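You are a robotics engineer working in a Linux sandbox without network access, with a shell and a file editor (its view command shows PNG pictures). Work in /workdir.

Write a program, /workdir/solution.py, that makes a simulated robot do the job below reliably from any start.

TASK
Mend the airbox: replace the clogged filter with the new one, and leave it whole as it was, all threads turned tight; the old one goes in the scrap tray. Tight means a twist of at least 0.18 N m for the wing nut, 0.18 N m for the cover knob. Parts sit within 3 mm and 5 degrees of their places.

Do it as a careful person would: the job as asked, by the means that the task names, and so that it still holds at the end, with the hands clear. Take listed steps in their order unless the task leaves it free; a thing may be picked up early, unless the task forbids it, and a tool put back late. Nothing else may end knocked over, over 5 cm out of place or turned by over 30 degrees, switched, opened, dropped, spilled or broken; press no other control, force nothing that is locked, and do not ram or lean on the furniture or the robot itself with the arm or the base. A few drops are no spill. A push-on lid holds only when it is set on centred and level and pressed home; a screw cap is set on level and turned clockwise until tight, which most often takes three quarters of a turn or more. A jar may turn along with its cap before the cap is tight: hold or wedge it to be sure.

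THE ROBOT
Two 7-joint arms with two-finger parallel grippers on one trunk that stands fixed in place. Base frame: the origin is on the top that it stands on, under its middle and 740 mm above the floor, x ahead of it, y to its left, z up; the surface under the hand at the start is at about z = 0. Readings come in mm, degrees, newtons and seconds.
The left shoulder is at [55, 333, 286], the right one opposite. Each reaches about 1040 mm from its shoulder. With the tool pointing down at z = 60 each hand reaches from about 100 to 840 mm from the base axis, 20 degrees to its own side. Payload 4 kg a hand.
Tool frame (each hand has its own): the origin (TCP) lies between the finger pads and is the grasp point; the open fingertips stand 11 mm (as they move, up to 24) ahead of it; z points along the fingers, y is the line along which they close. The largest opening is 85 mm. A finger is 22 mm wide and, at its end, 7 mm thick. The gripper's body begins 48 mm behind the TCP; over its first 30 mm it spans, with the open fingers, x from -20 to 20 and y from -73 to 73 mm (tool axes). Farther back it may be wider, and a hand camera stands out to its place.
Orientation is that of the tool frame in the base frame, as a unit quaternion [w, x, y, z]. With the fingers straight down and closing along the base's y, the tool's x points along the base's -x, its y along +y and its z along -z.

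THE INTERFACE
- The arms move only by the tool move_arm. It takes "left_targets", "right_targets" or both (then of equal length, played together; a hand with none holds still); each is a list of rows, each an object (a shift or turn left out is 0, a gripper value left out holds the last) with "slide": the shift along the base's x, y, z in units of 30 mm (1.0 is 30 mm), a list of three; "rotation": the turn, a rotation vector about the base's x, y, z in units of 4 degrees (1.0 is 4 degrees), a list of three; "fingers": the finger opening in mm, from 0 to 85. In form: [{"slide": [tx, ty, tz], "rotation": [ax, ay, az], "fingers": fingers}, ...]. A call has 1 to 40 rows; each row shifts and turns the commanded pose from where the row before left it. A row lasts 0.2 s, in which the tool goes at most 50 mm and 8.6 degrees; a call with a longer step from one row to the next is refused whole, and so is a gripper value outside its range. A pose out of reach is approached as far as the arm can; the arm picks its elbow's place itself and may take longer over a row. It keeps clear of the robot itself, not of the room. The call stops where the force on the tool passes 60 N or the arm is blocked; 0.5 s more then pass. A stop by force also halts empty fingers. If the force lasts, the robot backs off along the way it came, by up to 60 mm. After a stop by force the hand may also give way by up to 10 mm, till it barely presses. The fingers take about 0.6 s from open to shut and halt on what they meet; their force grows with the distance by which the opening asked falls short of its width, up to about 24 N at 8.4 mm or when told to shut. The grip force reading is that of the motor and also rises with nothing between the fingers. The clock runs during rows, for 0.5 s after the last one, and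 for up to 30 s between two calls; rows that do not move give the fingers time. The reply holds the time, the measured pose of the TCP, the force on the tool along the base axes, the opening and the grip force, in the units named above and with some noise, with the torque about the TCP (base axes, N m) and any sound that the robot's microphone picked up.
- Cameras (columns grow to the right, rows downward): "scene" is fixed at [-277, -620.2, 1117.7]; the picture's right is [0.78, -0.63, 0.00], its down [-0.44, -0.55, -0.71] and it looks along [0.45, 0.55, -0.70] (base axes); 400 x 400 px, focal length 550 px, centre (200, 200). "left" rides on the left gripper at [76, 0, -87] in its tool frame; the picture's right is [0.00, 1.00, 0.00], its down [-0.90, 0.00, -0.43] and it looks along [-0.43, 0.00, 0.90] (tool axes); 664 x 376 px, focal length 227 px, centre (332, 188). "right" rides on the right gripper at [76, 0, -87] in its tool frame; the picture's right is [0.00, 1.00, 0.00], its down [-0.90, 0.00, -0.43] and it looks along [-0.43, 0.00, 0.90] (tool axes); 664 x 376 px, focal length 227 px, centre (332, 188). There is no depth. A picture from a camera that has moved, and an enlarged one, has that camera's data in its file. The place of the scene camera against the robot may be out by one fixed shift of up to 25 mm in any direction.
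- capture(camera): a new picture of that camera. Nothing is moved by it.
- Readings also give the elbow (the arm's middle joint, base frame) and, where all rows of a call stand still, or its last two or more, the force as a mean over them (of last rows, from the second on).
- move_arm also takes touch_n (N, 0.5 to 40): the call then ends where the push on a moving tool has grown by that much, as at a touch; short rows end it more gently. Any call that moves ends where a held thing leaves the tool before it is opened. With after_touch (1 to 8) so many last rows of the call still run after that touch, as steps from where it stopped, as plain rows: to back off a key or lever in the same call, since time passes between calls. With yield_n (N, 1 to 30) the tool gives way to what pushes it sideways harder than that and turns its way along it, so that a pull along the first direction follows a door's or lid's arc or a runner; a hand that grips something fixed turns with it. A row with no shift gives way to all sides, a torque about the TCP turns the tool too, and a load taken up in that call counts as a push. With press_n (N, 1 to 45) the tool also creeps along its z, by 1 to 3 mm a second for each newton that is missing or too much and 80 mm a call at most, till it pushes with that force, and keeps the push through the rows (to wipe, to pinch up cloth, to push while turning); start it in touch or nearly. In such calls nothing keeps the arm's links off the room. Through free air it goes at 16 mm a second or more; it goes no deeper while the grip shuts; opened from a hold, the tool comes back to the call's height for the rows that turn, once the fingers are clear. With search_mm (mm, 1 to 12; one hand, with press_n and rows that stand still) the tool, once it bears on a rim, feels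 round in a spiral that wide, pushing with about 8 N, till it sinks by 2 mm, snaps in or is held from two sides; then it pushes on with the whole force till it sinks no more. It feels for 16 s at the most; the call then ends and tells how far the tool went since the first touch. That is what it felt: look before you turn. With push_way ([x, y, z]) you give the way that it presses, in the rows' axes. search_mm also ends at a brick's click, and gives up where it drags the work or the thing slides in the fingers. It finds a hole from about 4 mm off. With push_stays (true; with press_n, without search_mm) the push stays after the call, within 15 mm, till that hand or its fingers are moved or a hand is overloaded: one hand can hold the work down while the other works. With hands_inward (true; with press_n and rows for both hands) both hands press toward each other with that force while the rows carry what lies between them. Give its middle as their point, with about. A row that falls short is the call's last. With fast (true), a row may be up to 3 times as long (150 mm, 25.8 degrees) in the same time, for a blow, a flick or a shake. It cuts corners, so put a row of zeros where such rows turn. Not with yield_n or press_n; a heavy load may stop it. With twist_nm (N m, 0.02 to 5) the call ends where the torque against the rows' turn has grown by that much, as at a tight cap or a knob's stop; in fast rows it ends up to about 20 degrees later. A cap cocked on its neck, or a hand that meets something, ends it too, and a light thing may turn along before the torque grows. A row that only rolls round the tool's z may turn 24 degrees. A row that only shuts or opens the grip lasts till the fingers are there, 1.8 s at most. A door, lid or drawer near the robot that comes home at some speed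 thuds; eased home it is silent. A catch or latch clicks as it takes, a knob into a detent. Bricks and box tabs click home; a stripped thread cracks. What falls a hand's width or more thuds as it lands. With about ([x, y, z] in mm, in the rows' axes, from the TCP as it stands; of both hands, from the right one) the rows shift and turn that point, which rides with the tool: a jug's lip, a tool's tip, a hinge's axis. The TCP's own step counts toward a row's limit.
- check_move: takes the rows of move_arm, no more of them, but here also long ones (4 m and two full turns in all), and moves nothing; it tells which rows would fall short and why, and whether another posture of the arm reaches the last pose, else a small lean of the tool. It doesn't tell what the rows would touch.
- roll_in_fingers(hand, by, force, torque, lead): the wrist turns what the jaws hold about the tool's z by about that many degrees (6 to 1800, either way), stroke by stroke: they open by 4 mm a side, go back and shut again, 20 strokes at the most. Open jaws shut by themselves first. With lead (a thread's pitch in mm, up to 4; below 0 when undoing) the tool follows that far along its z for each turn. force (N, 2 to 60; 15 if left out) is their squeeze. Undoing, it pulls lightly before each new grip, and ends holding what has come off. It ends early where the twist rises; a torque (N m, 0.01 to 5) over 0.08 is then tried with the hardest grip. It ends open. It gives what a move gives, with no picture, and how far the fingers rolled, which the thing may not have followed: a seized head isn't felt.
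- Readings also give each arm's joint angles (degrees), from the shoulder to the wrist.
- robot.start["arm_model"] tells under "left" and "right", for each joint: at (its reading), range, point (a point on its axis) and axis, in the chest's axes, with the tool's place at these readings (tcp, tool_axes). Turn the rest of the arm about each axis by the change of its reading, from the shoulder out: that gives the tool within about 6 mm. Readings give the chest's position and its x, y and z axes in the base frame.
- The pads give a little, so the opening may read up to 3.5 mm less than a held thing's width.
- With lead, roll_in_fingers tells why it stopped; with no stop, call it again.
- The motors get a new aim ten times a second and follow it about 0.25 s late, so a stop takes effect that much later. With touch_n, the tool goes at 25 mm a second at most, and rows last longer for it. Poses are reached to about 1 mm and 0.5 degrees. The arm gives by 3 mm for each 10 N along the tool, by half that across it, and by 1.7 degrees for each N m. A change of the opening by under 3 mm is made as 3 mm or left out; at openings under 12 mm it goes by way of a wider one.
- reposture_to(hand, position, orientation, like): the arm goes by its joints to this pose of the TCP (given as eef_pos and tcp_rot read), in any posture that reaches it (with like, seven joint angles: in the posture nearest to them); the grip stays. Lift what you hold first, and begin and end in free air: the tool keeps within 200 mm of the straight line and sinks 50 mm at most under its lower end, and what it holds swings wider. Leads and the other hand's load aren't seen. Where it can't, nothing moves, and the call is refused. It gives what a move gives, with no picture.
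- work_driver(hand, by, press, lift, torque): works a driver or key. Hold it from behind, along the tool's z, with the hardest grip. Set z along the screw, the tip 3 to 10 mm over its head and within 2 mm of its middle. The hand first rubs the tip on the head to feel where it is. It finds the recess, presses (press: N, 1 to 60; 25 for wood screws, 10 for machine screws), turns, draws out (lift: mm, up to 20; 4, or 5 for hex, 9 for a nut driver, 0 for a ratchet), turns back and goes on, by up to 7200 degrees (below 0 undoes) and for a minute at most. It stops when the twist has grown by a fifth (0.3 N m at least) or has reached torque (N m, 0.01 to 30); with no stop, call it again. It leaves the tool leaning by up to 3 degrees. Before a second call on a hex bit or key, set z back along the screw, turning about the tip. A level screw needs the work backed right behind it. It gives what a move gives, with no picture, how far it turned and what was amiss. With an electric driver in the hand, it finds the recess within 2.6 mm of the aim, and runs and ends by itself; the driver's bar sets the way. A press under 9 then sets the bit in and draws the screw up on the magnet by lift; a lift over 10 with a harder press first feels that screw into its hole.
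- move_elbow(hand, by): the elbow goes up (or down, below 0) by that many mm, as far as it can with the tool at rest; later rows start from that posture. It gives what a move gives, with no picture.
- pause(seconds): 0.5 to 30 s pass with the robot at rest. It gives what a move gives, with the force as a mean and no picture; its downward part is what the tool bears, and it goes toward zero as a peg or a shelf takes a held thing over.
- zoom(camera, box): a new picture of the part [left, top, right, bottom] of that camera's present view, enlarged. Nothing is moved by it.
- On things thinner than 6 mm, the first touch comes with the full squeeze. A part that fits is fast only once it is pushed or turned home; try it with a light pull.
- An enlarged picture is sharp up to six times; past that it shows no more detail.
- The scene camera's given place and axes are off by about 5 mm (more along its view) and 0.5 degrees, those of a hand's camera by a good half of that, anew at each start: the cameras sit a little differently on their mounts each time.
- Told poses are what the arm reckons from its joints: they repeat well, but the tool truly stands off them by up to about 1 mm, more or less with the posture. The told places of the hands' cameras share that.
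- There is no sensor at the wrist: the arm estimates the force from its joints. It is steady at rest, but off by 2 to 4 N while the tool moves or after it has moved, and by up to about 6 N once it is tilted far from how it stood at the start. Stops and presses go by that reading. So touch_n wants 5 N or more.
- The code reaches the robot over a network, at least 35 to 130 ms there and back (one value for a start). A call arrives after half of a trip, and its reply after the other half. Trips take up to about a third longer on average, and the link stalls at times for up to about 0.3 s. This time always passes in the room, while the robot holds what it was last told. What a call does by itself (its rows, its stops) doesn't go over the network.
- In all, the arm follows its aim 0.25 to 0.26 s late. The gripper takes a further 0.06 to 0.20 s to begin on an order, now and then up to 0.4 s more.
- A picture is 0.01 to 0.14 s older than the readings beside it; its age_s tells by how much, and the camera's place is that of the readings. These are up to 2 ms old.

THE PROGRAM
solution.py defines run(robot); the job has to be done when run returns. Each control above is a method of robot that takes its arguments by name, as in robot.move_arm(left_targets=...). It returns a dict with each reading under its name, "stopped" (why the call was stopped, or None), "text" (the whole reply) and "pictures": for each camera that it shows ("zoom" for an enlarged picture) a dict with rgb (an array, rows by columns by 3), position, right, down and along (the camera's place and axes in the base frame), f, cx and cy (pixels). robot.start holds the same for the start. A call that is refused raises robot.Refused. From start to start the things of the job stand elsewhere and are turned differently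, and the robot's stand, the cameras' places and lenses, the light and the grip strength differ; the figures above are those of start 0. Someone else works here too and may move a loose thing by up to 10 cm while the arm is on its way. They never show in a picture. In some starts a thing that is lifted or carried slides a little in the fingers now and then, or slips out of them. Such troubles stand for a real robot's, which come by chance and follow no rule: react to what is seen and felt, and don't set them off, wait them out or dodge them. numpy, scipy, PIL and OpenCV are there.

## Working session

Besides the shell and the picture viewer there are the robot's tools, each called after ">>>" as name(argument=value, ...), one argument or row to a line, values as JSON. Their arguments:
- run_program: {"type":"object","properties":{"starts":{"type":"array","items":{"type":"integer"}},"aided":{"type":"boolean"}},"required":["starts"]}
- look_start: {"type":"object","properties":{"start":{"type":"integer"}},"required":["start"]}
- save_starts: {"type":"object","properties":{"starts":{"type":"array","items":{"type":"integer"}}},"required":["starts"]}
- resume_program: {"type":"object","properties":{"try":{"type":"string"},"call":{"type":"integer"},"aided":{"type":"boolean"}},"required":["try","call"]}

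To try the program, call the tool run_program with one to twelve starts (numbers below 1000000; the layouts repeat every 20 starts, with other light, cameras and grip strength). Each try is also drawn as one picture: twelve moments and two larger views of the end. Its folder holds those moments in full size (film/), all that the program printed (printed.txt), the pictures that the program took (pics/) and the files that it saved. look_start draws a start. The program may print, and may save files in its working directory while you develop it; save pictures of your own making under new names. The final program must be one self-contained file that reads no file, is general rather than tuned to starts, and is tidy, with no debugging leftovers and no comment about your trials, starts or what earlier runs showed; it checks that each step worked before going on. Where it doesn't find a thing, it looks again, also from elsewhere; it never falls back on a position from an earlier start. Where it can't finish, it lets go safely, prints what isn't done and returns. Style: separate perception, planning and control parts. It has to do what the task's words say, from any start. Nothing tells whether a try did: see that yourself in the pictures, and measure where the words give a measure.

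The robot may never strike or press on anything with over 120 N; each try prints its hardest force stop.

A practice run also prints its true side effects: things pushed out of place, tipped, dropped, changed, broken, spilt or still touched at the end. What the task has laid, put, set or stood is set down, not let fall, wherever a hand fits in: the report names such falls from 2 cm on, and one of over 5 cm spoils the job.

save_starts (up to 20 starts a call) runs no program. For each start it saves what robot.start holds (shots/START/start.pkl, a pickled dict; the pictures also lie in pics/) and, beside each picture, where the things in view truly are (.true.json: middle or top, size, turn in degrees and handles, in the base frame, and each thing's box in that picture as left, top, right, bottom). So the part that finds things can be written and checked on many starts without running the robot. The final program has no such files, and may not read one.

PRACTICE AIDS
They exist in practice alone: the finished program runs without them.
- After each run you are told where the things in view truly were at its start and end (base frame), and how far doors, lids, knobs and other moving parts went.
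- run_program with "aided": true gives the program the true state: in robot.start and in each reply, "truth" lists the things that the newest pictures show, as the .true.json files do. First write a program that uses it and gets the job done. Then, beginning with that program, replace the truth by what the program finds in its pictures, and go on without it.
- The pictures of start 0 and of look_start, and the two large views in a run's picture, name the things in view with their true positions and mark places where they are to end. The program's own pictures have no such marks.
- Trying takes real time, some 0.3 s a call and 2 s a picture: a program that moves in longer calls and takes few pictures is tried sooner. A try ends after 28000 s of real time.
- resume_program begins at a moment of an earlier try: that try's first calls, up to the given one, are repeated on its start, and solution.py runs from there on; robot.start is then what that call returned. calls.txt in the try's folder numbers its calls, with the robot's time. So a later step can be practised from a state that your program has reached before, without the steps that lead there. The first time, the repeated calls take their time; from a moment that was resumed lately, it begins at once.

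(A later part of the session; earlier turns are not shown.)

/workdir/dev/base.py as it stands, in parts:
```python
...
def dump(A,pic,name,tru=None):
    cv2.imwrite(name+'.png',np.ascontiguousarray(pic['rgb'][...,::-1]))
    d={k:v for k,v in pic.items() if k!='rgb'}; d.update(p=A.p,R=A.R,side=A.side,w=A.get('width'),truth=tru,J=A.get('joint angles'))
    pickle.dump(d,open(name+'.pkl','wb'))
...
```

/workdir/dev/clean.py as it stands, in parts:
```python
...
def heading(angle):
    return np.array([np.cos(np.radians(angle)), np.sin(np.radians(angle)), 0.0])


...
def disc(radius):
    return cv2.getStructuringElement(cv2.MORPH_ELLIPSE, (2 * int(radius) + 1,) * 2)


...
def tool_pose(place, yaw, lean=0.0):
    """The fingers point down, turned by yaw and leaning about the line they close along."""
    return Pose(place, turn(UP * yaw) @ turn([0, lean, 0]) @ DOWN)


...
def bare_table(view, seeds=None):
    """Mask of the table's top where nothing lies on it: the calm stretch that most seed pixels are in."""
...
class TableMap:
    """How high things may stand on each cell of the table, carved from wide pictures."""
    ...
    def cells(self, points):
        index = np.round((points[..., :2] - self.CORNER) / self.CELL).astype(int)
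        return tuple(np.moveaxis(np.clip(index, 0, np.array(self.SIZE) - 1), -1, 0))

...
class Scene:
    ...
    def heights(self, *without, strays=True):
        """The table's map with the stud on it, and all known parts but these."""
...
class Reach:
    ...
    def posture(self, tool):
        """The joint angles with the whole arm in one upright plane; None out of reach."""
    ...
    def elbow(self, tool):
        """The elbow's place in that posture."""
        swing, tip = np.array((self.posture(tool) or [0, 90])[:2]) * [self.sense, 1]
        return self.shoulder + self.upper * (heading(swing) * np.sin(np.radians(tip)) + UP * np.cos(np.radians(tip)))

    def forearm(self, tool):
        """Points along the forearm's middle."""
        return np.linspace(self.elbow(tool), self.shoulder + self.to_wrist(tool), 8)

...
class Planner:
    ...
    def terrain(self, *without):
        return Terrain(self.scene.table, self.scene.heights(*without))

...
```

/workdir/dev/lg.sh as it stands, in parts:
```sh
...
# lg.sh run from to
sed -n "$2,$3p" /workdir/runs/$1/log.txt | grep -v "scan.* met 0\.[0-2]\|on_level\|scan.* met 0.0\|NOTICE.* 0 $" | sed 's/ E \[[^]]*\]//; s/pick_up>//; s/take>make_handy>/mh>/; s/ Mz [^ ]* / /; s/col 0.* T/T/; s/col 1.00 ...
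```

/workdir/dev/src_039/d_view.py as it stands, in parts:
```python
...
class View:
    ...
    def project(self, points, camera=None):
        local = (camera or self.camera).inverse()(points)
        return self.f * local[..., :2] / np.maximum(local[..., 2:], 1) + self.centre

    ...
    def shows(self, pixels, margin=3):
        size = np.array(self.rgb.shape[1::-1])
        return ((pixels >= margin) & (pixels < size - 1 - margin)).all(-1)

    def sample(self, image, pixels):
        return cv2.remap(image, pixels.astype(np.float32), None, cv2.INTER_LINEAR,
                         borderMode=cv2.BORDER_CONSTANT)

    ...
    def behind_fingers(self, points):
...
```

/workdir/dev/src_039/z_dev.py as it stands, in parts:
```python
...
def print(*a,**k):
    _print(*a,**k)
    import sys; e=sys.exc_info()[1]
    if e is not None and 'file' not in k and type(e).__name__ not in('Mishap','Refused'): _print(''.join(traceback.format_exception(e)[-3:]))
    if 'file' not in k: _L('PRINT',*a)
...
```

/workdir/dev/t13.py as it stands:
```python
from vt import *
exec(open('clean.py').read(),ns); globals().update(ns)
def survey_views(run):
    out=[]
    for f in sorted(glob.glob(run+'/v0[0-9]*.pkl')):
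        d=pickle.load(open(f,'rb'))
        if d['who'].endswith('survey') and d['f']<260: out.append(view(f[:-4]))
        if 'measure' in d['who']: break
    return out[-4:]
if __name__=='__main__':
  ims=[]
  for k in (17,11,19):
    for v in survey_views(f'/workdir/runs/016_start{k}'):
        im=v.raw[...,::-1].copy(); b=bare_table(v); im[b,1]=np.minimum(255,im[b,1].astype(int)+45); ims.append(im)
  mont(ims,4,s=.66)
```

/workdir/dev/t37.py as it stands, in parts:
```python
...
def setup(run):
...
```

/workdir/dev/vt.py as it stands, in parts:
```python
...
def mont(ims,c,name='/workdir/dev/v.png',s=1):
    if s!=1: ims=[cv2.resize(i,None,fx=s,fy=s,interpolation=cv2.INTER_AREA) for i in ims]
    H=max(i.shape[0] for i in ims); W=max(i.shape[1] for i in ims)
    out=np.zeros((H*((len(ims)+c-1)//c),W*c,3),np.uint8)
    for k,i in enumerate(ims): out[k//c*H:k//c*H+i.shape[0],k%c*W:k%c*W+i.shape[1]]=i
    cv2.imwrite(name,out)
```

View /workdir/dev/o.png

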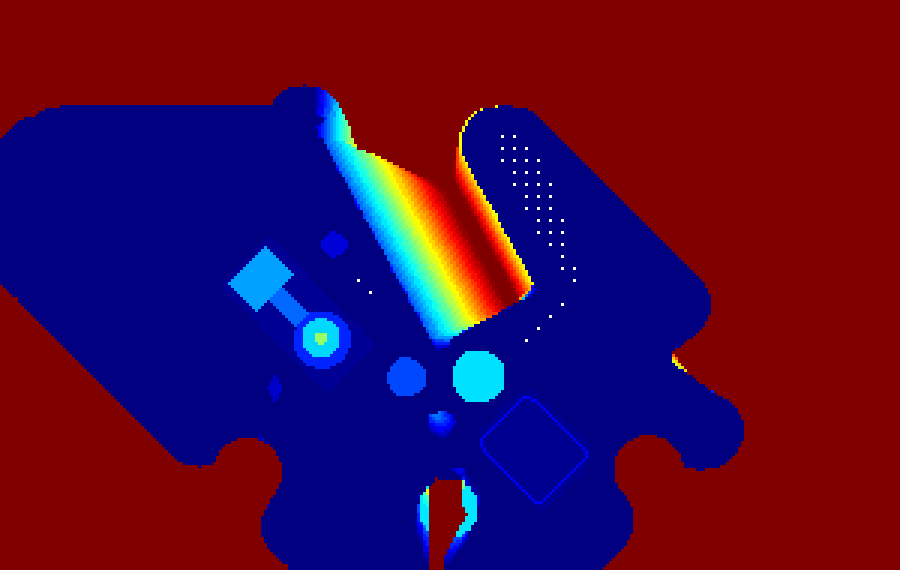

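```bash
cd /workdir; m=$(grep -n "passed its limit" runs/042_start5/log.txt | head -1 | cut -d: -f1); sed -n "$((m-10)),$((m+12))p" runs/042_start5/log.txt | grep -v "^   v" | sed 's/recover>take>make_handy>//; s/ Mz [^ ]* / /; s/ \+/ /g' | cut -c1-210; cat > dev/t46.py <<'E'
from t37 import *
run='/workdir/runs/042_start5'; job=setup(run); sc=job.scene; pl=job.planner
r=job.hands['left'].reach
ter=pl.terrain()
for z in(200,130,90,60):
    t=tool_pose((521,55,z),0); print(z,r.elbow(t),r.posture(t), r.forearm(t)[[3,5,7]].round().tolist(), ter.wide[sc.table.cells(r.forearm(t))], ter.heights[sc.table.cells(r.forearm(t))])
H=ter.heights; im=cv2.applyColorMap(np.clip(H,0,255).astype(np.uint8),cv2.COLORMAP_JET)
for s in ((521,55,0),(383,344,0),(55,333,0)): im[sc.table.cells(np.array(s,float)[None])]=255
im=cv2.resize(im[::-1,::-1],None,fx=3,fy=3,interpolation=0); cv2.imwrite('/workdir/dev/o.png',im)
E
cd dev; python3 t46.py
```

```text
FOUND retainer [315.37 361.87 5.5 ] tilt 0
#370 t625 l carry_aside>grasp>move 2 [316.3 366.7 70.4] yaw -96 w 42.5 F [1.2 2.5 0.6] J [-50. 31. -35. 134. 7. 27. -72.] E [191. 497. 649.] 
#371 t628 l carry_aside>grasp>feel_down>rise>shift 11 [315.9 366.7 28.2] yaw -96 w 42.5 F [0.2 0.7 0.4] J [-45. 38. -29. 135. 12. 18. -75.] E [235. 516. 620.] 
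#372 t630 l carry_aside>grasp>close>fingers 3 [315.9 366.7 28.4] yaw -96 w 23.6 F [0.2 1. 0.7] J [-45. 38. -29. 135. 12. 18. -75.] E [235. 516. 621.] 
#373 t631 l carry_aside>rise>shift 3 [316.3 366.6 40.7] yaw -96 w 23.6 F [0.1 0.5 0.4] J [-47. 36. -31. 135. 11. 21. -74.] E [222. 511. 630.] 
#375 t635 l carry_aside>park>travel>rise>shift 10 [315.8 366.5 250.6] yaw -96 w 23.6 F [ 0.6 2.5 -1.2] J [-68. 5. -47. 116. -10. 68. -58.] E [ 65. 362. 705.] 
#376 t638 l carry_aside>park>travel>cross 12 [383.1 174.8 250.2] yaw -111 w 23.6 F [1.3 1.7 0. ] J [-32. 21. -59. 105. 3. 62. -95.] E [180. 415. 680.] 
#377 t641 l carry_aside>park>travel>cross 12 [521.3 54.3 250.6] yaw -126 w 23.6 F [ 0.4 0.9 -0.1] J [ -2. 45. -51. 68. 18. 80. -96.] E [352. 345. 588.] 
#378 t643 l carry_aside>park>travel>move 8 [521. 54.9 142. ] yaw -126 w 23.6 F [0.1 0.8 0.5] J [ -1. 51. -48. 77. 22. 66. -97.] E [383. 344. 555.] stops so far: 1, the hardest at 60 N | stopped in row 7 (left h
PRINT retainer: stopped in row 7 (left hand): the force on the tool passed its limit at 60 N (the readings are from after the stop)
#379 t644 r let_go>withdraw>fingers 3 [ 360.2 -330.4 419.8] yaw -180 w 85.1 F [ 0.1 -0.5 -0.9] J [10. -2. 10. 88. 0. 94. 0.] E [ 46. -338. 706.] stops so far: 1, the hardest at 60 N
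#380 t645 r let_go>withdraw>rise>shift 1 [ 360.2 -330.4 419.8] yaw -180 w 85.1 F [ 0.1 -0.5 -0.8] J [10. -2. 10. 88. 0. 94. 0.] E [ 46. -338. 706.] stops so far: 1, the hardest at 60 N
#381 t649 l let_go>unload>park>travel>cross 3 [522.3 54.6 89.1] yaw -126 w 23.6 F [-0.1 0.3 0.2] J [ 12. 48. -18. 81. -2. 56. -78.] E [363. 269. 571.] stops so far: 1, the hardest at 60 N
#383 t650 l let_go>unload>park>set_down>rise>shift 2 [521.9 54.3 58.8] yaw -126 w 23.6 F [ 1. -0.1 -0.5] J [ 13. 50. -17. 82. -2. 52. -77.] E [375. 265. 557.] stops so far: 1, the hardest at 60 N
#385 t653 l let_go>unload>park>set_down>feel_down>rise>shift 11 [523. 54. 28.6] yaw -126 w 23.6 F [1. 1.1 0.4] J [ 13. 53. -17. 83. -2. 49. -76.] E [387. 260. 541.] stops so far: 1, the hardest at 60 N | stoppe
#386 t653 l let_go>unload>park>set_down>feel_down>rise>shift 1 [523. 54. 28.5] yaw -126 w 23.6 F [0.9 0.3 2.8] J [ 13. 53. -17. 83. -2. 49. -76.] E [388. 260. 541.] stops so far: 1, the hardest at 60 N
#387 t654 l let_go>unload>park>set_down>feel_down>rise>shift 1 [523.1 53.9 28.5] yaw -126 w 23.6 F [0.8 0.8 1.5] J [ 13. 53. -17. 83. -2. 49. -76.] E [388. 260. 540.] stops so far: 1, the hardest at 60 N
#388 t656 l let_go>unload>park>set_down>release>fingers 3 [522.6 54.8 27.6] yaw -126 w 41.6 F [ 0.9 1. -0.3] J [ 13. 53. -17. 83. -2. 49. -76.] E [388. 260. 540.] stops so far: 1, the hardest at 60 N
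200 [269.8022403  204.99539626 624.81571142] [np.float64(30.84230206067459), np.float64(36.34959069714459), 0, np.float64(75.16187038301126), 0, np.float64(68.48853891984416), np.float64(149.1576979393254)] [[377.0, 141.0, 575.0], [449.0, 98.0, 542.0], [521.0, 55.0, 510.0]] [146.9 146.9 124.  130.  140.   90.    0.    0. ] [5. 5. 0. 0. 0. 0. 0. 0.]
130 [291.32932695 192.141126   604.8493125 ] [np.float64(30.84230206067459), np.float64(40.71351766050157), 0, np.float64(81.0077702521056), 0, np.float64(58.278712087392826), np.float64(149.1576979393254)] [[390.0, 133.0, 534.0], [455.0, 94.0, 487.0], [521.0, 55.0, 440.0]] [146.9 124.  110.  140.  120.   60.    0.    0. ] [5. 0. 0. 0. 0. 0. 0. 0.]
90 [305.83875867 183.47724316 589.48938637] [np.float64(30.84230206067459), np.float64(43.82243386999786), 0, np.float64(83.34454725546036), 0, np.float64(52.833018874541786), np.float64(149.1576979393254)] [[398.0, 128.0, 508.0], [460.0, 92.0, 454.0], [521.0, 55.0, 400.0]] [146.9 124.  110.  140.  120.   10.    0.    0. ] [5. 0. 0. 0. 0. 0. 0. 0.]
60 [317.36681621 176.59360072 576.0073112 ] [np.float64(30.84230206067459), np.float64(46.4126875013432), 0, np.float64(84.63332130694866), 0, np.float64(48.953991191708134), np.float64(149.1576979393254)] [[405.0, 124.0, 488.0], [463.0, 90.0, 429.0], [521.0, 55.0, 370.0]] [146.9 124.  130.  140.  100.   10.    0.    0. ] [0. 0. 0. 0. 0. 0. 0. 0.]
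```

```bash
cd /workdir; m=$(grep -n "passed its limit" runs/042_start5/log.txt | head -1 | cut -d: -f1); sed -n "$((m-4)),$((m+12))p" runs/042_start5/log.txt | grep  "^   v" | cut -c1-200; grep -n "passed its limit" runs/042_start5/calls.txt | head -3 | cut -c1-400;  sed -n "376,384p" runs/042_start5/calls.txt | cut -c1-250; ls runs/042_start5/film | head -20; ls -d shots/5 ; ls shots/5/pics
```

```text
   v077 on_level recover>take>make_handy>carry_aside>in_hand retainer met [0.59] [316.69 362.08  12.31] tilt 0.0 spin -81 col 0.90 0.0s
   v078 NOTICE let_go>unload>park>note_strays 52 [534.71 145.29]
   v079 recognise let_go>unload>park>set_down>in_hand retainer met [0.61, 0.61, 0.25] [519.17  49.53  29.71] tilt 0.8 spin -111 col 0.89 0.2s
   v079 on_level let_go>unload>park>set_down>in_hand retainer met [0.58] [519.58  50.18  30.4 ] tilt 0.1 spin -111 col 0.89 0.0s
376 630.8 s move_arm
377 630.9 s zoom
378 635.1 s move_arm
379 638.3 s move_arm
380 641.2 s move_arm
381 643.2 s move_arm
382 644.4 s move_arm
383 645.1 s move_arm
384 647.4 s move_elbow
00_0s.png
01_46s.png
02_100s.png
03_142s.png
04_223s.png
05_315s.png
06_488s.png
07_669s.png
08_831s.png
09_974s.png
10_1211s.png
11_1389s.png
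shots/5
000_left.json
000_left.png
000_left.true.json
000_right.json
000_right.png
000_right.true.json
000_scene.json
000_scene.png
000_scene.true.json
```

View /workdir/dev/o.png

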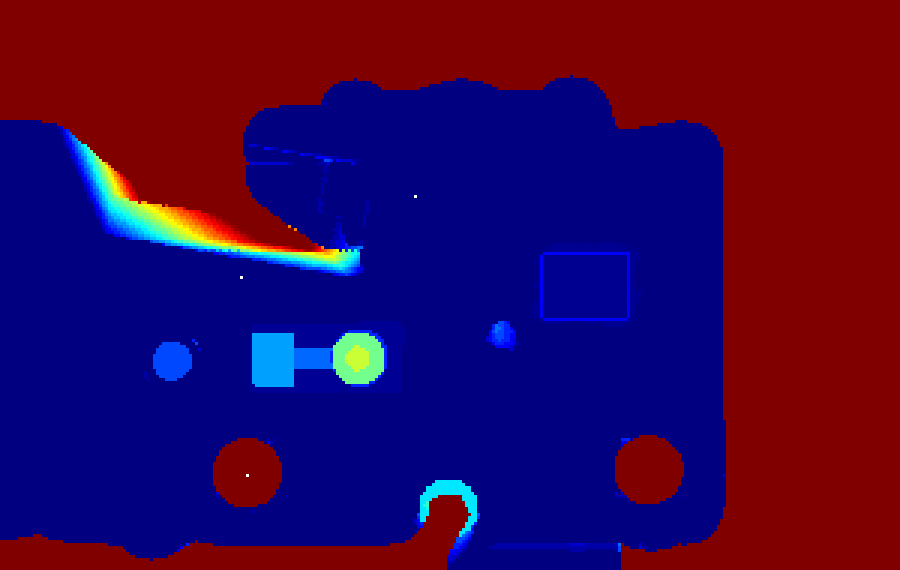

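```bash
cd /workdir; python3 - <<'E'
import cv2,glob,pickle,numpy as np,json
run='runs/042_start5'
ims=[]
for f in sorted(glob.glob(run+'/v0[0-2]*.pkl')):
    d=pickle.load(open(f,'rb'))
    if d['who'].endswith('survey') and d['f']<260: ims.append(cv2.imread(f[:-4]+'.png'))
ims=ims[:4]+[cv2.imread(run+'/v078.png'), cv2.resize(cv2.imread('shots/5/pics/000_scene.png'),(664,376))]
cv2.imwrite('dev/o.png',np.vstack([np.hstack(ims[k:k+2]) for k in (0,2,4)]))
for t in json.load(open('shots/5/pics/000_scene.true.json')):
    if isinstance(t,dict): print(t)
E
sed -n '/^class TableMap/,/^def find_tray/p' src/f_find.py; grep -n "def bare_table" -A14 src/*.py
```

```text
class TableMap:
    """How high things may stand on each cell of the table, carved from wide pictures."""

    CELL, CORNER, SIZE, CEILING = 5.0, np.array([-100.0, -750.0]), (190, 300), 280

    def __init__(self, views):
        self.places = np.moveaxis(np.indices(self.SIZE), 0, -1) * self.CELL + self.CORNER
        self.heights = np.full(self.SIZE, self.CEILING, np.float32)
        self.strays = np.zeros(self.SIZE, bool)     # cells that something has come to lie on since
        for view in views:
            bare = bare_table(view).astype(np.float32)
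            for z in range(0, self.CEILING, 10):
                points = np.dstack([self.places, np.full(self.SIZE, z)])
                free = view.sample(bare, view.project(points)) > 0.5
                self.heights[free] = np.minimum(self.heights[free], z)

    def around(self, place, radius):
        return np.linalg.norm(self.places - place[:2], axis=2) < radius

    def cells(self, points):
        index = np.round((points[..., :2] - self.CORNER) / self.CELL).astype(int)
        return tuple(np.moveaxis(np.clip(index, 0, np.array(self.SIZE) - 1), -1, 0))

    def outline_airbox(self, stud):
        """Put the airbox's true heights in the place of what the pictures leave standing there."""
        x, y = np.moveaxis(self.places - stud[:2], 2, 0)

        def box(angle, start, end, half):
            c, s, _ = heading(angle)
            return (start < c * x + s * y) & (c * x + s * y < end) & (np.abs(c * y - s * x) < half)

        start, end, half, thickness = AIRBOX[0]
        angles = np.arange(0, 360, 3)
        filled = np.array([(self.heights[box(angle, start, end, half)] > 0).mean() for angle in angles])
        angle = bearing(sum(heading(a) for a in angles[filled > filled.max() - 0.02]))
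        self.cap(box(angle, start - 30, end + 30, half + 30), thickness)
        for *extent, height in AIRBOX:
            self.heights[box(angle, *extent)] = height
        self.heights[self.around(stud, DISH_RADIUS)] = DISH_TOP

    def outline_robot(self, shoulders):
        """Put in the foot of the robot's trunk and the columns under its shoulders."""
        trunk = self.around(np.zeros(3), 50)
        self.heights[trunk] = np.maximum(self.heights[trunk], 90)
        for shoulder in shoulders:
            self.heights[self.around(shoulder, 58)] = 420

    def fill_hollows(self):
        """Close the gaps in tall things, where a plain side of theirs may have passed for the table."""
        tall = cv2.morphologyEx(self.heights * (self.heights > 150), cv2.MORPH_CLOSE, disc(60 / self.CELL))
        self.heights = np.maximum(self.heights, tall)

    def in_sight(self, eye, points, heights):
        """Which points the eye sees past things of these heights."""
        shown = np.ones(len(points), bool)
        for rise in range(6, 280, 6):
            ray = points + (eye - points) * np.minimum(rise / (eye[2] - points[:, 2:]), 1)
            shown &= heights[self.cells(ray)] < ray[:, 2]
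        return shown

    def cap(self, cells, height):
        """Take note that nothing but known parts stands higher than this on these cells."""
        self.heights[cells] = np.minimum(self.heights[cells], height)
        self.strays[cells] = False

    def low_places(self, near):
        """Places, nearest first, that between them take in the low things a part may have landed on."""
        places, chosen = self.places[(self.heights > 0) & (self.heights < 10) & self.around(near, 200)], []
        for place in places[np.argsort(np.linalg.norm(places - near[:2], axis=1))]:
            if all(apart(place, other) > 50 for other in chosen):
                chosen.append(level(place, 2))
        return chosen

    def mark_strays(self, place, radius, covered):
        self.strays[self.around(place, radius)] = covered

    def stray_heights(self):
        """How tall the things on the stray cells may be, judged by their size."""
        labels, count = ndimage.label(self.strays)
        radii = ndimage.maximum(ndimage.distance_transform_edt(self.strays), labels, range(count + 1))
        return np.float32(np.clip(2.2 * self.CELL * np.array(radii), 40, 90)[labels] * self.strays)

    def notice(self, view, cells, known, load=()):
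        """Mark those of the cells that a wide picture shows to be covered, past the known heights."""
        points = np.dstack([self.places, np.zeros(self.SIZE)])[cells]
        pixels = view.project(points)
        shown = view.shows(pixels) & (pixels[:, 1] < view.project(view.tool([16, 0, 26]))[1])
        shown &= (known[cells] == 0) & self.in_sight(view.camera.p, points, known)
        if len(load):
            hull = cv2.convexHull(view.project(load).astype(np.float32))
            shown &= np.array([cv2.pointPolygonTest(hull, tuple(pixel), True) < -12 for pixel in pixels])
        seeds = np.round(pixels[shown]).astype(int)
        self.strays[self.cells(points[shown])] = ~bare_table(view, seeds)[seeds[:, 1], seeds[:, 0]]
        labels = ndimage.label(self.strays)[0]
        self.strays &= np.bincount(labels.ravel())[labels] > 5


def find_tray(views, table, tray):
src/f_find.py:124:def bare_table(view, seeds=None):
src/f_find.py-125-    """Mask of the table's top where nothing lies on it: the calm stretch that most seed pixels are in."""
src/f_find.py-126-    sharp = 2.2 + 1.5 * view.grain
src/f_find.py-127-    calm = cv2.erode(((view.steepness < sharp) & view.coloured(TABLE)).astype(np.uint8), disc(2))
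src/f_find.py-128-    labels = ndimage.label(calm)[0]
src/f_find.py-129-    columns, rows = (view.table_pixels() if seeds is None else seeds).T
src/f_find.py-130-    votes = np.bincount(labels[rows, columns], minlength=2)
src/f_find.py-131-    bare = cv2.dilate((labels == 1 + votes[1:].argmax()).astype(np.uint8), disc(2)) > 0
src/f_find.py-132-    labels = ndimage.label(~bare)[0]
src/f_find.py-133-    return ~np.isin(labels, labels[~bare & (view.steepness > 1.7 * sharp)])
src/f_find.py-134-
src/f_find.py-135-
src/f_find.py-136-def bulges(view, mask, radius):
src/f_find.py-137-    """What sticks out of the large patches of a wide picture's mask, up to this radius on the table."""
src/f_find.py-138-    scale = view.scale(view.onto(view.centre[None], 0)[0])
```

View /workdir/dev/o.png

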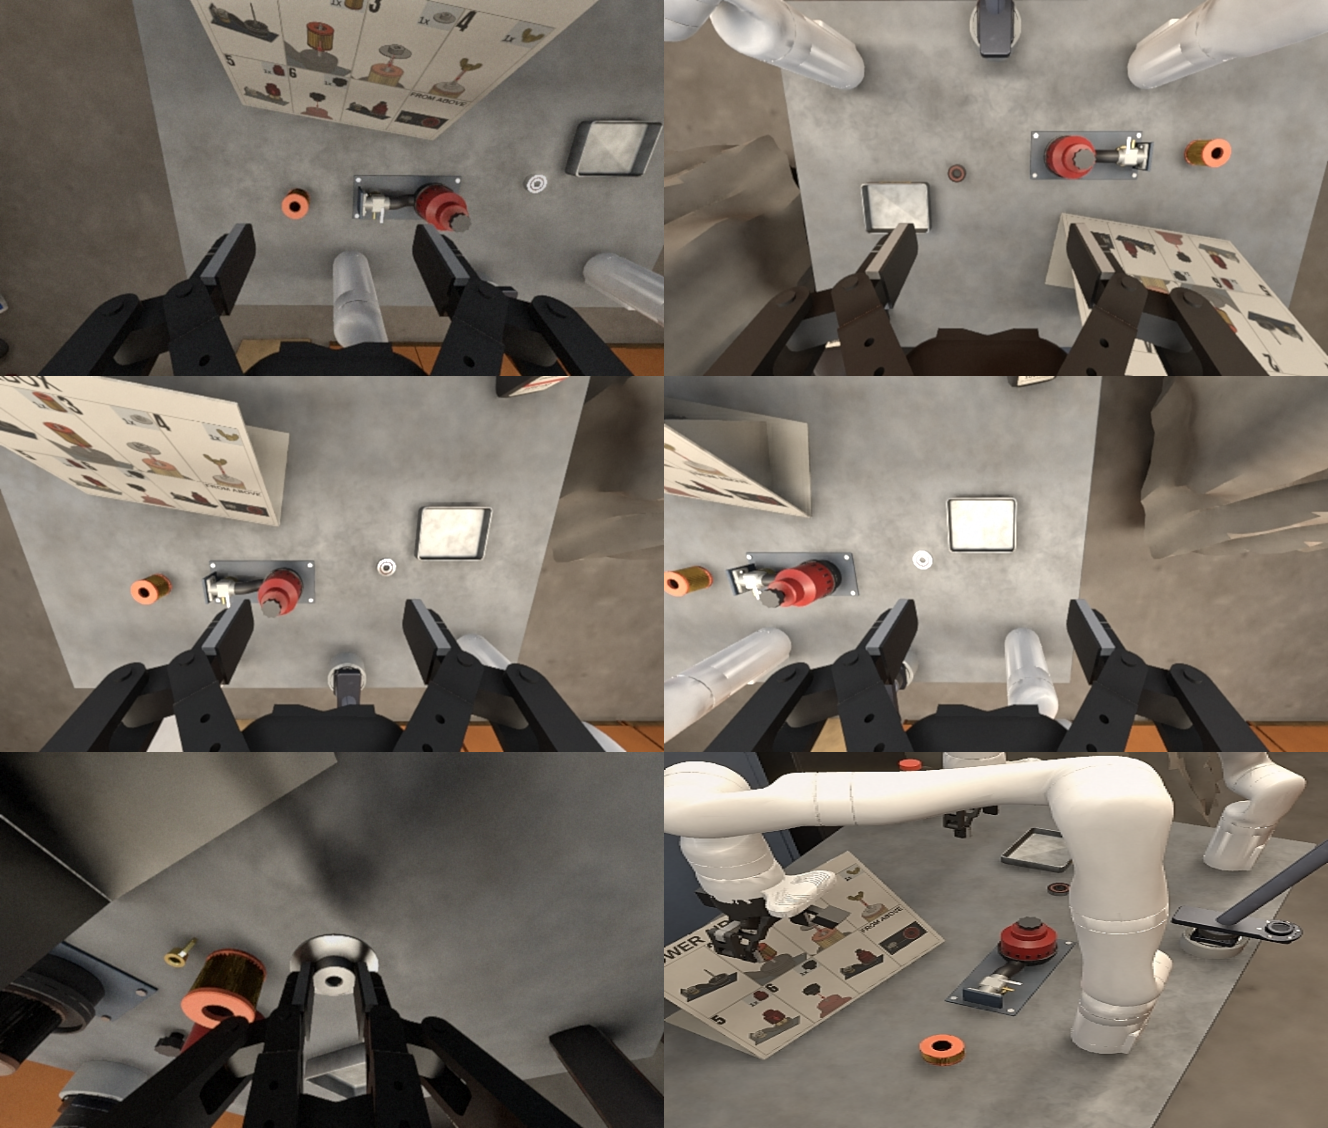

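```bash
cd /workdir; cat dev/vt.py | head -30; sed -n 12,40p dev/t13.py; python3 - <<'E'
import json,glob
for s in range(20):
    seen=None
    for f in glob.glob(f'/workdir/shots/{s}/pics/*.true.json'):
        d=json.load(open(f)); d=d if isinstance(d,list) else d.get('things',d)
        for t in d:
            if 'leaflet' in t['name']: seen=t
    print(s,{k:v for k,v in (seen or {}).items() if k not in('name','box')})
E
```

```text
# offline helpers
import sys,pickle,glob,cv2,numpy as np
ns={}
def load_src(*names):
    src=''.join(open(f'/workdir/src/{n}.py').read() for n in names); exec(compile(src,'src','exec'),ns); return ns
def pic(path):
    d=pickle.load(open(path+'.pkl','rb'))
    if 'rgb' not in d: d['rgb']=cv2.imread(path+'.png')[...,::-1].copy()
    return d
def view(path,mount=None,w=None):
    d=pic(path); Pose=ns['Pose']
    if 'R' in d: tool=Pose(d['p'],d['R']); w=d['w']
    else:
        Rc=np.column_stack([d['right'],d['down'],d['along']]); Rt=np.column_stack([[0,1,0],[-.903,0,-.43],[-.43,0,.903]])
        R=Rc@Rt.T; tool=Pose(d['position']-R@[76,0,-87],R); w=w or 85
    v=ns['View'](d,tool,w,mount or (Pose(*d['mount']) if 'mount' in d else Pose()),d.get('grey',np.array([135,128,117.]))); v.raw=d['rgb']; v.truth={t['name']:t for t in (d.get('truth') or [])}; v.name=path
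    return v
def overlay(v,items,crop=True,s=1):
    im=np.ascontiguousarray(v.raw[...,::-1]); 
    if s!=1: im=cv2.resize(im,None,fx=s,fy=s,interpolation=cv2.INTER_CUBIC)
    for k,(sh,po) in enumerate(items):
        _,px,n=v.contour(sh,po,[it for j,it in enumerate(items) if j!=k])
        for p in px: cv2.circle(im,tuple(np.round(((p+.5)*s-.5)*8).astype(int)),7,(0,255,0),-1,cv2.LINE_AA,3)
    im=im[::-1,::-1]; h,w=im.shape[:2]
    return np.ascontiguousarray(im[:,(w-h)//2:(w+h)//2] if crop and w>h else im)
def mont(ims,c,name='/workdir/dev/v.png',s=1):
    if s!=1: ims=[cv2.resize(i,None,fx=s,fy=s,interpolation=cv2.INTER_AREA) for i in ims]
    H=max(i.shape[0] for i in ims); W=max(i.shape[1] for i in ims)
    out=np.zeros((H*((len(ims)+c-1)//c),W*c,3),np.uint8)
    for k,i in enumerate(ims): out[k//c*H:k//c*H+i.shape[0],k%c*W:k%c*W+i.shape[1]]=i
  for k in (17,11,19):
    for v in survey_views(f'/workdir/runs/016_start{k}'):
        im=v.raw[...,::-1].copy(); b=bare_table(v); im[b,1]=np.minimum(255,im[b,1].astype(int)+45); ims.append(im)
  mont(ims,4,s=.66)
0 {'centre': [612.0, 242.0, 133.0], 'size': [420.0, 193.0, 265.0], 'yaw': -89.0, 'tilt': 0, 'foot_top_z': [0.0, 265.0]}
1 {'centre': [476.0, 17.0, 133.0], 'size': [420.0, 193.0, 265.0], 'yaw': -107.0, 'tilt': 0, 'foot_top_z': [0.0, 265.0]}
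2 {'centre': [545.0, 149.0, 133.0], 'size': [420.0, 193.0, 265.0], 'yaw': -79.0, 'tilt': 0, 'foot_top_z': [0.0, 265.0]}
3 {'centre': [557.0, 80.0, 133.0], 'size': [420.0, 193.0, 265.0], 'yaw': -94.0, 'tilt': 0, 'foot_top_z': [0.0, 265.0]}
4 {'centre': [577.0, 367.0, 133.0], 'size': [420.0, 193.0, 265.0], 'yaw': -86.0, 'tilt': 0, 'foot_top_z': [0.0, 265.0]}
5 {'centre': [516.0, 349.0, 133.0], 'size': [420.0, 193.0, 265.0], 'yaw': -100.0, 'tilt': 0, 'foot_top_z': [0.0, 265.0]}
6 {'centre': [592.0, 156.0, 133.0], 'size': [420.0, 193.0, 265.0], 'yaw': -147.0, 'tilt': 0, 'foot_top_z': [0.0, 265.0]}
7 {'centre': [544.0, 134.0, 133.0], 'size': [420.0, 193.0, 265.0], 'yaw': -78.0, 'tilt': 0, 'foot_top_z': [0.0, 265.0]}
8 {'centre': [507.0, 62.0, 133.0], 'size': [420.0, 193.0, 265.0], 'yaw': -70.0, 'tilt': 0, 'foot_top_z': [0.0, 265.0]}
9 {'centre': [491.0, 137.0, 133.0], 'size': [420.0, 193.0, 265.0], 'yaw': -95.0, 'tilt': 0, 'foot_top_z': [0.0, 265.0]}
10 {'centre': [500.0, 180.0, 133.0], 'size': [420.0, 193.0, 265.0], 'yaw': -89.0, 'tilt': 0, 'foot_top_z': [0.0, 265.0]}
11 {'centre': [511.0, 365.0, 133.0], 'size': [420.0, 193.0, 265.0], 'yaw': -93.0, 'tilt': 0, 'foot_top_z': [0.0, 265.0]}
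12 {'centre': [602.0, 161.0, 133.0], 'size': [420.0, 193.0, 265.0], 'yaw': -97.0, 'tilt': 0, 'foot_top_z': [0.0, 265.0]}
13 {'centre': [586.0, 350.0, 133.0], 'size': [420.0, 193.0, 265.0], 'yaw': -111.0, 'tilt': 0, 'foot_top_z': [0.0, 265.0]}
14 {'centre': [553.0, 184.0, 133.0], 'size': [420.0, 193.0, 265.0], 'yaw': -101.0, 'tilt': 0, 'foot_top_z': [0.0, 265.0]}
15 {'centre': [555.0, 186.0, 133.0], 'size': [420.0, 193.0, 265.0], 'yaw': -79.0, 'tilt': 0, 'foot_top_z': [0.0, 265.0]}
16 {'centre': [491.0, 55.0, 133.0], 'size': [420.0, 193.0, 265.0], 'yaw': -73.0, 'tilt': 0, 'foot_top_z': [0.0, 265.0]}
17 {'centre': [496.0, 39.0, 133.0], 'size': [420.0, 193.0, 265.0], 'yaw': -151.0, 'tilt': 0, 'foot_top_z': [0.0, 265.0]}
18 {'centre': [489.0, 15.0, 133.0], 'size': [420.0, 193.0, 265.0], 'yaw': -82.0, 'tilt': 0, 'foot_top_z': [0.0, 265.0]}
19 {'centre': [459.0, 162.0, 133.0], 'size': [420.0, 193.0, 265.0], 'yaw': -74.0, 'tilt': 0, 'foot_top_z': [0.0, 265.0]}
```

```bash
cd /workdir; cat > dev/t47.py <<'E'
from t13 import *
import json,os
def leaflet(s):
    for f in glob.glob(f'/workdir/shots/{s%20}/pics/*.true.json'):
        d=json.load(open(f)); d=d if isinstance(d,list) else d.get('things',d)
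        for t in d:
            if 'leaflet' in t['name']: return t
def true_heights(table,s):
    t=leaflet(s); c=np.array(t['centre'][:2]); u=heading(t['yaw'])[:2]; v=heading(t['yaw']+90)[:2]
    a=(table.places-c)@u; b=(table.places-c)@v+96.5
    return np.where((np.abs(a)<210)&(b>0)&(b<153),b*265/153,0)
def all_runs():
    out={}
    for run in sorted(glob.glob('/workdir/runs/0[2-9]*_start*')):
        if os.path.exists(run+'/heights.npy') and glob.glob(run+'/v001.pkl'): out.setdefault(int(run.split('start')[1]),run); out[int(run.split('start')[1])]=run
    return out
def deficit(H,T):
    G=cv2.dilate(H.astype(np.float32),disc(3)); return (T>G+20)
if __name__=='__main__':
    table=TableMap([]); res={}
    for s,run in all_runs().items():
        H=np.load(run+'/heights.npy'); T=true_heights(table,s)
        res.setdefault(s%20,[]).append((s,int(deficit(H,T).sum())))
    for k in sorted(res): print(k,res[k])
E
cd dev; python3 t47.py
```

```text
0 [(20, 0), (40, 0), (120, 0), (60, 28), (200, 64)]
1 [(41, 1), (121, 0), (61, 0)]
2 [(22, 0), (122, 0), (62, 0), (202, 0), (2, 0)]
3 [(23, 0), (43, 0), (123, 0), (63, 0), (203, 0)]
4 [(104, 0), (64, 1), (204, 0)]
5 [(105, 648), (125, 9), (65, 433), (5, 575)]
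6 [(46, 0), (106, 0), (126, 0), (66, 1), (86, 0), (206, 0), (26, 0)]
7 [(27, 0), (47, 0), (107, 0), (67, 0), (207, 0)]
8 [(28, 34), (48, 526), (108, 171), (68, 0)]
9 [(29, 0), (109, 1), (49, 0), (69, 0), (209, 0)]
10 [(30, 2), (110, 4), (70, 0)]
11 [(31, 9), (51, 14), (111, 465), (71, 6), (211, 8)]
12 [(112, 294), (52, 0), (72, 223)]
13 [(113, 14), (73, 13), (213, 11)]
14 [(54, 0), (114, 0), (74, 0)]
15 [(135, 0), (75, 38), (215, 0)]
16 [(136, 0), (76, 269)]
17 [(57, 0), (117, 0), (137, 0), (77, 0), (97, 0), (217, 0)]
18 [(138, 0), (78, 0), (18, 0)]
19 [(139, 1), (79, 35), (19, 291)]
```

```bash
cd /workdir; cat src/d_view.py | sed -n 1,96p; cat > dev/t48.py <<'E'
from t47 import *
# cache the 3-D evidence
out={}
table=TableMap([])
for s,run in all_runs().items():
    try: views=survey_views(run)
    except Exception as e: print(s,e); continue
    if len(views)<4: continue
    free=np.zeros((28,)+table.SIZE,bool); cov=np.zeros((28,)+table.SIZE,np.uint8)
    for view in views:
        bare=bare_table(view).astype(np.float32)
        for k,z in enumerate(range(0,280,10)):
            pts=np.dstack([table.places,np.full(table.SIZE,z)]); px=view.project(pts)
            f=view.sample(bare,px)>0.5; free[k]|=f
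            cov[k]+=(view.shows(px)&~f&~view.behind_fingers(pts.reshape(-1,3)).reshape(table.SIZE))
    out[s]=(np.packbits(free),cov,np.load(run+'/heights.npy'))
pickle.dump(out,open('carve.pkl','wb')); print(len(out))
E
cd dev; time python3 t48.py
```

```text
# ======================================================================================
# Perception
# ======================================================================================

class View:
    """One picture of a hand camera, with the hand's state and the picture's gradients."""

    def __init__(self, picture, tool, opening, mount, grey):
        axes = np.column_stack([picture[key] for key in ("right", "down", "along")])
        self.told = Pose(picture["position"], Rotation.from_matrix(axes).as_matrix())
        self.camera = self.told @ mount
        self.tool, self.opening, self.grey = tool, opening, grey
        self.f = picture["f"]
        self.centre = np.array([picture["cx"], picture["cy"]]) - 0.5
        self.rgb = cv2.GaussianBlur(np.asarray(picture["rgb"], np.float32), (0, 0), 0.9)
        tone = 16 * np.sqrt(self.rgb + 10)
        self.slopes = [cv2.Sobel(tone, cv2.CV_32F, *order, scale=1 / 8) for order in ((1, 0), (0, 1))]
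        self.steepness = np.sqrt((self.slopes[0] ** 2 + self.slopes[1] ** 2).mean(2))
        self.grain = max(0.25, np.percentile(self.steepness, 35))

    def project(self, points, camera=None):
        local = (camera or self.camera).inverse()(points)
        return self.f * local[..., :2] / np.maximum(local[..., 2:], 1) + self.centre

    def onto(self, pixels, z):
        """Where the rays through these pixels meet the level z."""
        flat = (np.asarray(pixels, float) - self.centre) / self.f
        rays = np.concatenate([flat, np.ones_like(flat[..., :1])], -1) @ self.camera.R.T
        return self.camera.p + rays * (z - self.camera.p[2]) / np.minimum(rays[..., 2:], -1e-3)

    def scale(self, point):
        """Pixels to the millimetre at a point."""
        return self.f / max(20.0, (point - self.camera.p) @ self.camera.axis)

    def shows(self, pixels, margin=3):
        size = np.array(self.rgb.shape[1::-1])
        return ((pixels >= margin) & (pixels < size - 1 - margin)).all(-1)

    def sample(self, image, pixels):
        return cv2.remap(image, pixels.astype(np.float32), None, cv2.INTER_LINEAR,
                         borderMode=cv2.BORDER_CONSTANT)

    def table_pixels(self):
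        """Pixels spread over the table's top in front of the robot."""
        pixels = self.project(np.mgrid[120:460:10, -400:400:10, 0:1].reshape(3, -1).T)
        return np.round(pixels[self.shows(pixels)]).astype(int)

    def coloured(self, colour):
        """Mask of the pixels of this colour."""
        red, green, blue = np.moveaxis(np.log((self.rgb + 4) / (self.grey + 4)), 2, 0)
        mask = np.exp(green) > colour.light
        for value, (low, high) in ((red - green, colour.redness), (green - blue, colour.yellowness)):
            mask &= (low < value) & (value < high)
        return mask

    def behind_fingers(self, points):
        into_tool = self.tool.inverse()
        start, eye = into_tool(points), into_tool(self.camera.p)
        hidden = np.zeros(len(points), bool)
        for side in (-1, 1):
            box = np.array([[-12, side * (self.opening / 2 - 0.5), -60],
                            [12, side * (self.opening / 2 + 20), fingertip(self.opening) + 1]])
            cuts = (box[:, None] - start) / (eye - start + 1e-9)
            hidden |= np.maximum(cuts.min(0).max(1), 0) < cuts.max(0).min(1)
        return hidden

    def contour(self, shape, pose, others=()):
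        """The model's visible edge points (in its frame), their pixels and their normals."""
        rows = shape.contour(pose.inverse()(self.camera.p))
        points = pose(rows[:, :3])
        pixels = self.project(points)
        along = self.project(points + 0.1 * rows[:, 3:] @ pose.R.T) - pixels
        keep = self.shows(pixels) & ~self.behind_fingers(points)
        keep &= np.linalg.norm(along, axis=1) > 0.025 * self.scale(pose.p)
        for other, place in others:
            into = place.inverse()
            keep &= ~other.hides(into(points), into(self.camera.p))
        return rows[keep, :3], pixels[keep], unit(along[keep, ::-1] * [1, -1])

    def edges_near(self, pixels, normals, reach):
        """For each point the offset of the likeliest edge along its normal, and its merit."""
        offsets = np.arange(-np.ceil(reach) - 1, np.ceil(reach) + 2)
        spots = pixels[:, None] + offsets[:, None] * normals[:, None]
        gx, gy = (self.sample(slope, spots) for slope in self.slopes)
        nx, ny = normals[:, 0, None, None], normals[:, 1, None, None]
        across = np.sqrt(((gx * nx + gy * ny) ** 2).mean(2))
        along = np.sqrt(((gx * ny - gy * nx) ** 2).mean(2))
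        before, here, after = across[:, :-2], across[:, 1:-1], across[:, 2:]
        clear = np.maximum(here - 1.8 * along[:, 1:-1] - 1.5 * self.grain, 0)
        merit = clear / (clear + 2 * self.grain) * (here >= before) * (here > after)
        best = (merit * np.exp(-(offsets[1:-1] / reach) ** 2)).argmax(1)
        pick = np.arange(len(best)), best
        fraction = (after - before)[pick] / (2 * (2 * here - before - after)[pick].clip(1e-6))
        return offsets[1:-1][best] + fraction.clip(-0.5, 0.5), merit[pick]
80
real	2m2.827s
user	2m1.183s
sys	0m0.590s
```

```bash
cd /workdir; cat > dev/t49.py <<'E'
from t47 import *
D=pickle.load(open('carve.pkl','rb')); table=TableMap([])
def grow(free,cov,H,mincov,kern,seedh=60):
    tall=(H>seedh)
    bare=np.argwhere(H==0)[:,::-1]; 
    inside=cv2.fillConvexPoly(np.zeros(H.shape,np.uint8),cv2.convexHull(bare.astype(np.int32)),1)
    inside=cv2.erode(inside,disc(12))>0
    inside&=table.places[...,0]>250
    solid=np.zeros(H.shape,np.uint8); out=H.copy()
    for k in range(6,28):
        z=10*k
        solid=((cv2.dilate(solid,kern[k%len(kern)])>0)&~free[k]&(cov[k]>=mincov))|((H>z)&inside&(z==80))
        solid=cv2.morphologyEx(solid.astype(np.uint8),cv2.MORPH_OPEN,np.ones((2,2),np.uint8),anchor=(0,0)) if False else solid.astype(np.uint8)
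        out[solid>0]=np.maximum(out[solid>0],z+10)
    return out
if __name__=='__main__':
  ims=[]
  for name,args in {'c2':(2,[np.ones((3,3),np.uint8)]),'c1':(1,[np.ones((3,3),np.uint8)]),'c3':(3,[np.ones((3,3),np.uint8)]),'c2w':(2,[disc(2)])}.items():
    rows=[]
    for s,(free,cov,H) in sorted(D.items(),key=lambda t:t[0]%20):
        free=np.unpackbits(free)[:cov.size].reshape(cov.shape)>0
        T=true_heights(table,s); G=grow(free,cov,H,*args)
        ghost=(G>H+20)&(cv2.dilate(T.astype(np.float32),disc(4))==0)&(H<10)
        rows.append((s,int(deficit(H,T).sum()),int(deficit(G,T).sum()),int(ghost.sum())))
        if name=='c2' and s in(5,105,48,111,112,76,19,17,97,6,206,0,120,200):
            im=cv2.applyColorMap(np.clip(G,0,255).astype(np.uint8),cv2.COLORMAP_JET); im[ghost]=(255,0,255); im[deficit(G,T)]=255
            im=np.ascontiguousarray(im[::-1,::-1]); cv2.putText(im,str(s),(2,14),0,.5,(255,255,255)); ims.append(im)
    r=np.array(rows); print(name,'deficit>40 before/after',(r[:,1]>40).sum(),(r[:,2]>40).sum(),'max',r[:,2].max(),'ghost mean/max',r[:,3].mean(),r[:,3].max())
    print([tuple(x) for x in r.tolist() if x[1]>20 or x[3]>300])
  mont(ims,4,s=1.1)
E
cd dev; time python3 t49.py
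```

```text
c2 deficit>40 before/after 11 2 max 98 ghost mean/max 249.3625 677
[(60, 28, 0, 141), (200, 64, 9, 145), (41, 1, 1, 643), (121, 0, 0, 423), (61, 0, 0, 416), (104, 0, 0, 318), (64, 1, 1, 322), (204, 0, 0, 305), (105, 648, 21, 3), (65, 433, 18, 18), (5, 575, 98, 10), (46, 0, 0, 528), (106, 0, 0, 501), (126, 0, 0, 502), (66, 1, 0, 461), (86, 0, 0, 471), (206, 0, 0, 593), (26, 0, 0, 494), (207, 0, 0, 500), (28, 34, 0, 91), (48, 526, 4, 125), (108, 171, 4, 7), (29, 0, 0, 379), (69, 0, 0, 442), (30, 2, 0, 622), (110, 4, 0, 355), (70, 0, 0, 618), (111, 465, 21, 19), (112, 294, 7, 5), (72, 223, 0, 71), (54, 0, 0, 357), (75, 38, 5, 0), (136, 0, 0, 537), (76, 269, 15, 492), (57, 0, 0, 644), (117, 0, 0, 585), (137, 0, 0, 649), (77, 0, 0, 597), (97, 0, 0, 677), (217, 0, 0, 662), (138, 0, 0, 617), (78, 0, 0, 418), (18, 0, 0, 572), (79, 35, 0, 213), (19, 291, 94, 322)]
c1 deficit>40 before/after 11 2 max 94 ghost mean/max 562.0625 1442
[(20, 0, 0, 520), (40, 0, 0, 550), (120, 0, 0, 636), (60, 28, 0, 700), (200, 64, 0, 613), (41, 1, 1, 1041), (121, 0, 0, 527), (61, 0, 0, 520), (22, 0, 0, 755), (122, 0, 0, 663), (123, 0, 0, 620), (203, 0, 0, 606), (104, 0, 0, 634), (64, 1, 1, 679), (204, 0, 0, 641), (105, 648, 0, 36), (65, 433, 0, 51), (5, 575, 88, 37), (46, 0, 0, 806), (106, 0, 0, 773), (126, 0, 0, 721), (66, 1, 0, 692), (86, 0, 0, 742), (206, 0, 0, 1442), (26, 0, 0, 733), (47, 0, 0, 567), (107, 0, 0, 567), (207, 0, 0, 1115), (28, 34, 0, 874), (48, 526, 4, 819), (108, 171, 4, 115), (29, 0, 0, 830), (109, 1, 0, 614), (69, 0, 0, 1157), (30, 2, 0, 1055), (110, 4, 0, 543), (70, 0, 0, 1014), (111, 465, 0, 284), (112, 294, 0, 225), (72, 223, 0, 373), (54, 0, 0, 819), (135, 0, 0, 772), (75, 38, 0, 225), (215, 0, 0, 765), (136, 0, 0, 843), (76, 269, 15, 789), (57, 0, 0, 857), (117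, 0, 0, 759), (137, 0, 0, 840), (77, 0, 0, 821), (97, 0, 0, 843), (217, 0, 0, 843), (138, 0, 0, 1051), (78, 0, 0, 540), (18, 0, 0, 880), (139, 1, 0, 725), (79, 35, 0, 761), (19, 291, 94, 857)]
c3 deficit>40 before/after 11 9 max 398 ghost mean/max 101.9625 569
[(60, 28, 3, 54), (200, 64, 19, 51), (105, 648, 345, 0), (65, 433, 287, 13), (5, 575, 398, 0), (46, 0, 0, 434), (106, 0, 0, 415), (28, 34, 15, 3), (48, 526, 40, 7), (108, 171, 106, 0), (111, 465, 303, 6), (112, 294, 174, 4), (72, 223, 104, 68), (75, 38, 11, 0), (76, 269, 64, 149), (57, 0, 0, 396), (117, 0, 0, 351), (137, 0, 0, 560), (77, 0, 0, 382), (97, 0, 0, 569), (217, 0, 0, 552), (79, 35, 2, 0), (19, 291, 264, 0)]
c2w deficit>40 before/after 11 1 max 57 ghost mean/max 409.75 1378
[(60, 28, 0, 156), (200, 64, 9, 179), (41, 1, 1, 933), (121, 0, 0, 650), (61, 0, 0, 626), (123, 0, 0, 317), (203, 0, 0, 302), (104, 0, 0, 356), (64, 1, 1, 371), (204, 0, 0, 352), (105, 648, 21, 9), (65, 433, 18, 44), (5, 575, 7, 28), (46, 0, 0, 1106), (106, 0, 0, 1052), (126, 0, 0, 912), (66, 1, 0, 959), (86, 0, 0, 998), (206, 0, 0, 1378), (26, 0, 0, 1027), (207, 0, 0, 749), (28, 34, 0, 276), (48, 526, 1, 161), (108, 171, 2, 54), (29, 0, 0, 545), (69, 0, 0, 600), (30, 2, 0, 938), (110, 4, 0, 586), (70, 0, 0, 980), (111, 465, 21, 43), (112, 294, 7, 13), (72, 223, 0, 328), (54, 0, 0, 522), (75, 38, 5, 0), (215, 0, 0, 368), (136, 0, 0, 739), (76, 269, 8, 709), (57, 0, 0, 1232), (117, 0, 0, 1107), (137, 0, 0, 1183), (77, 0, 0, 1150), (97, 0, 0, 1265), (217, 0, 0, 1237), (138, 0, 0, 938), (78, 0, 0, 700), (18, 0, 0, 932), (139, 1, 0, 367), (79, 35, 0, 315), (19, 291, 57, 473)]
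real	0m2.429s
user	0m2.529s
sys	0m0.100s
```

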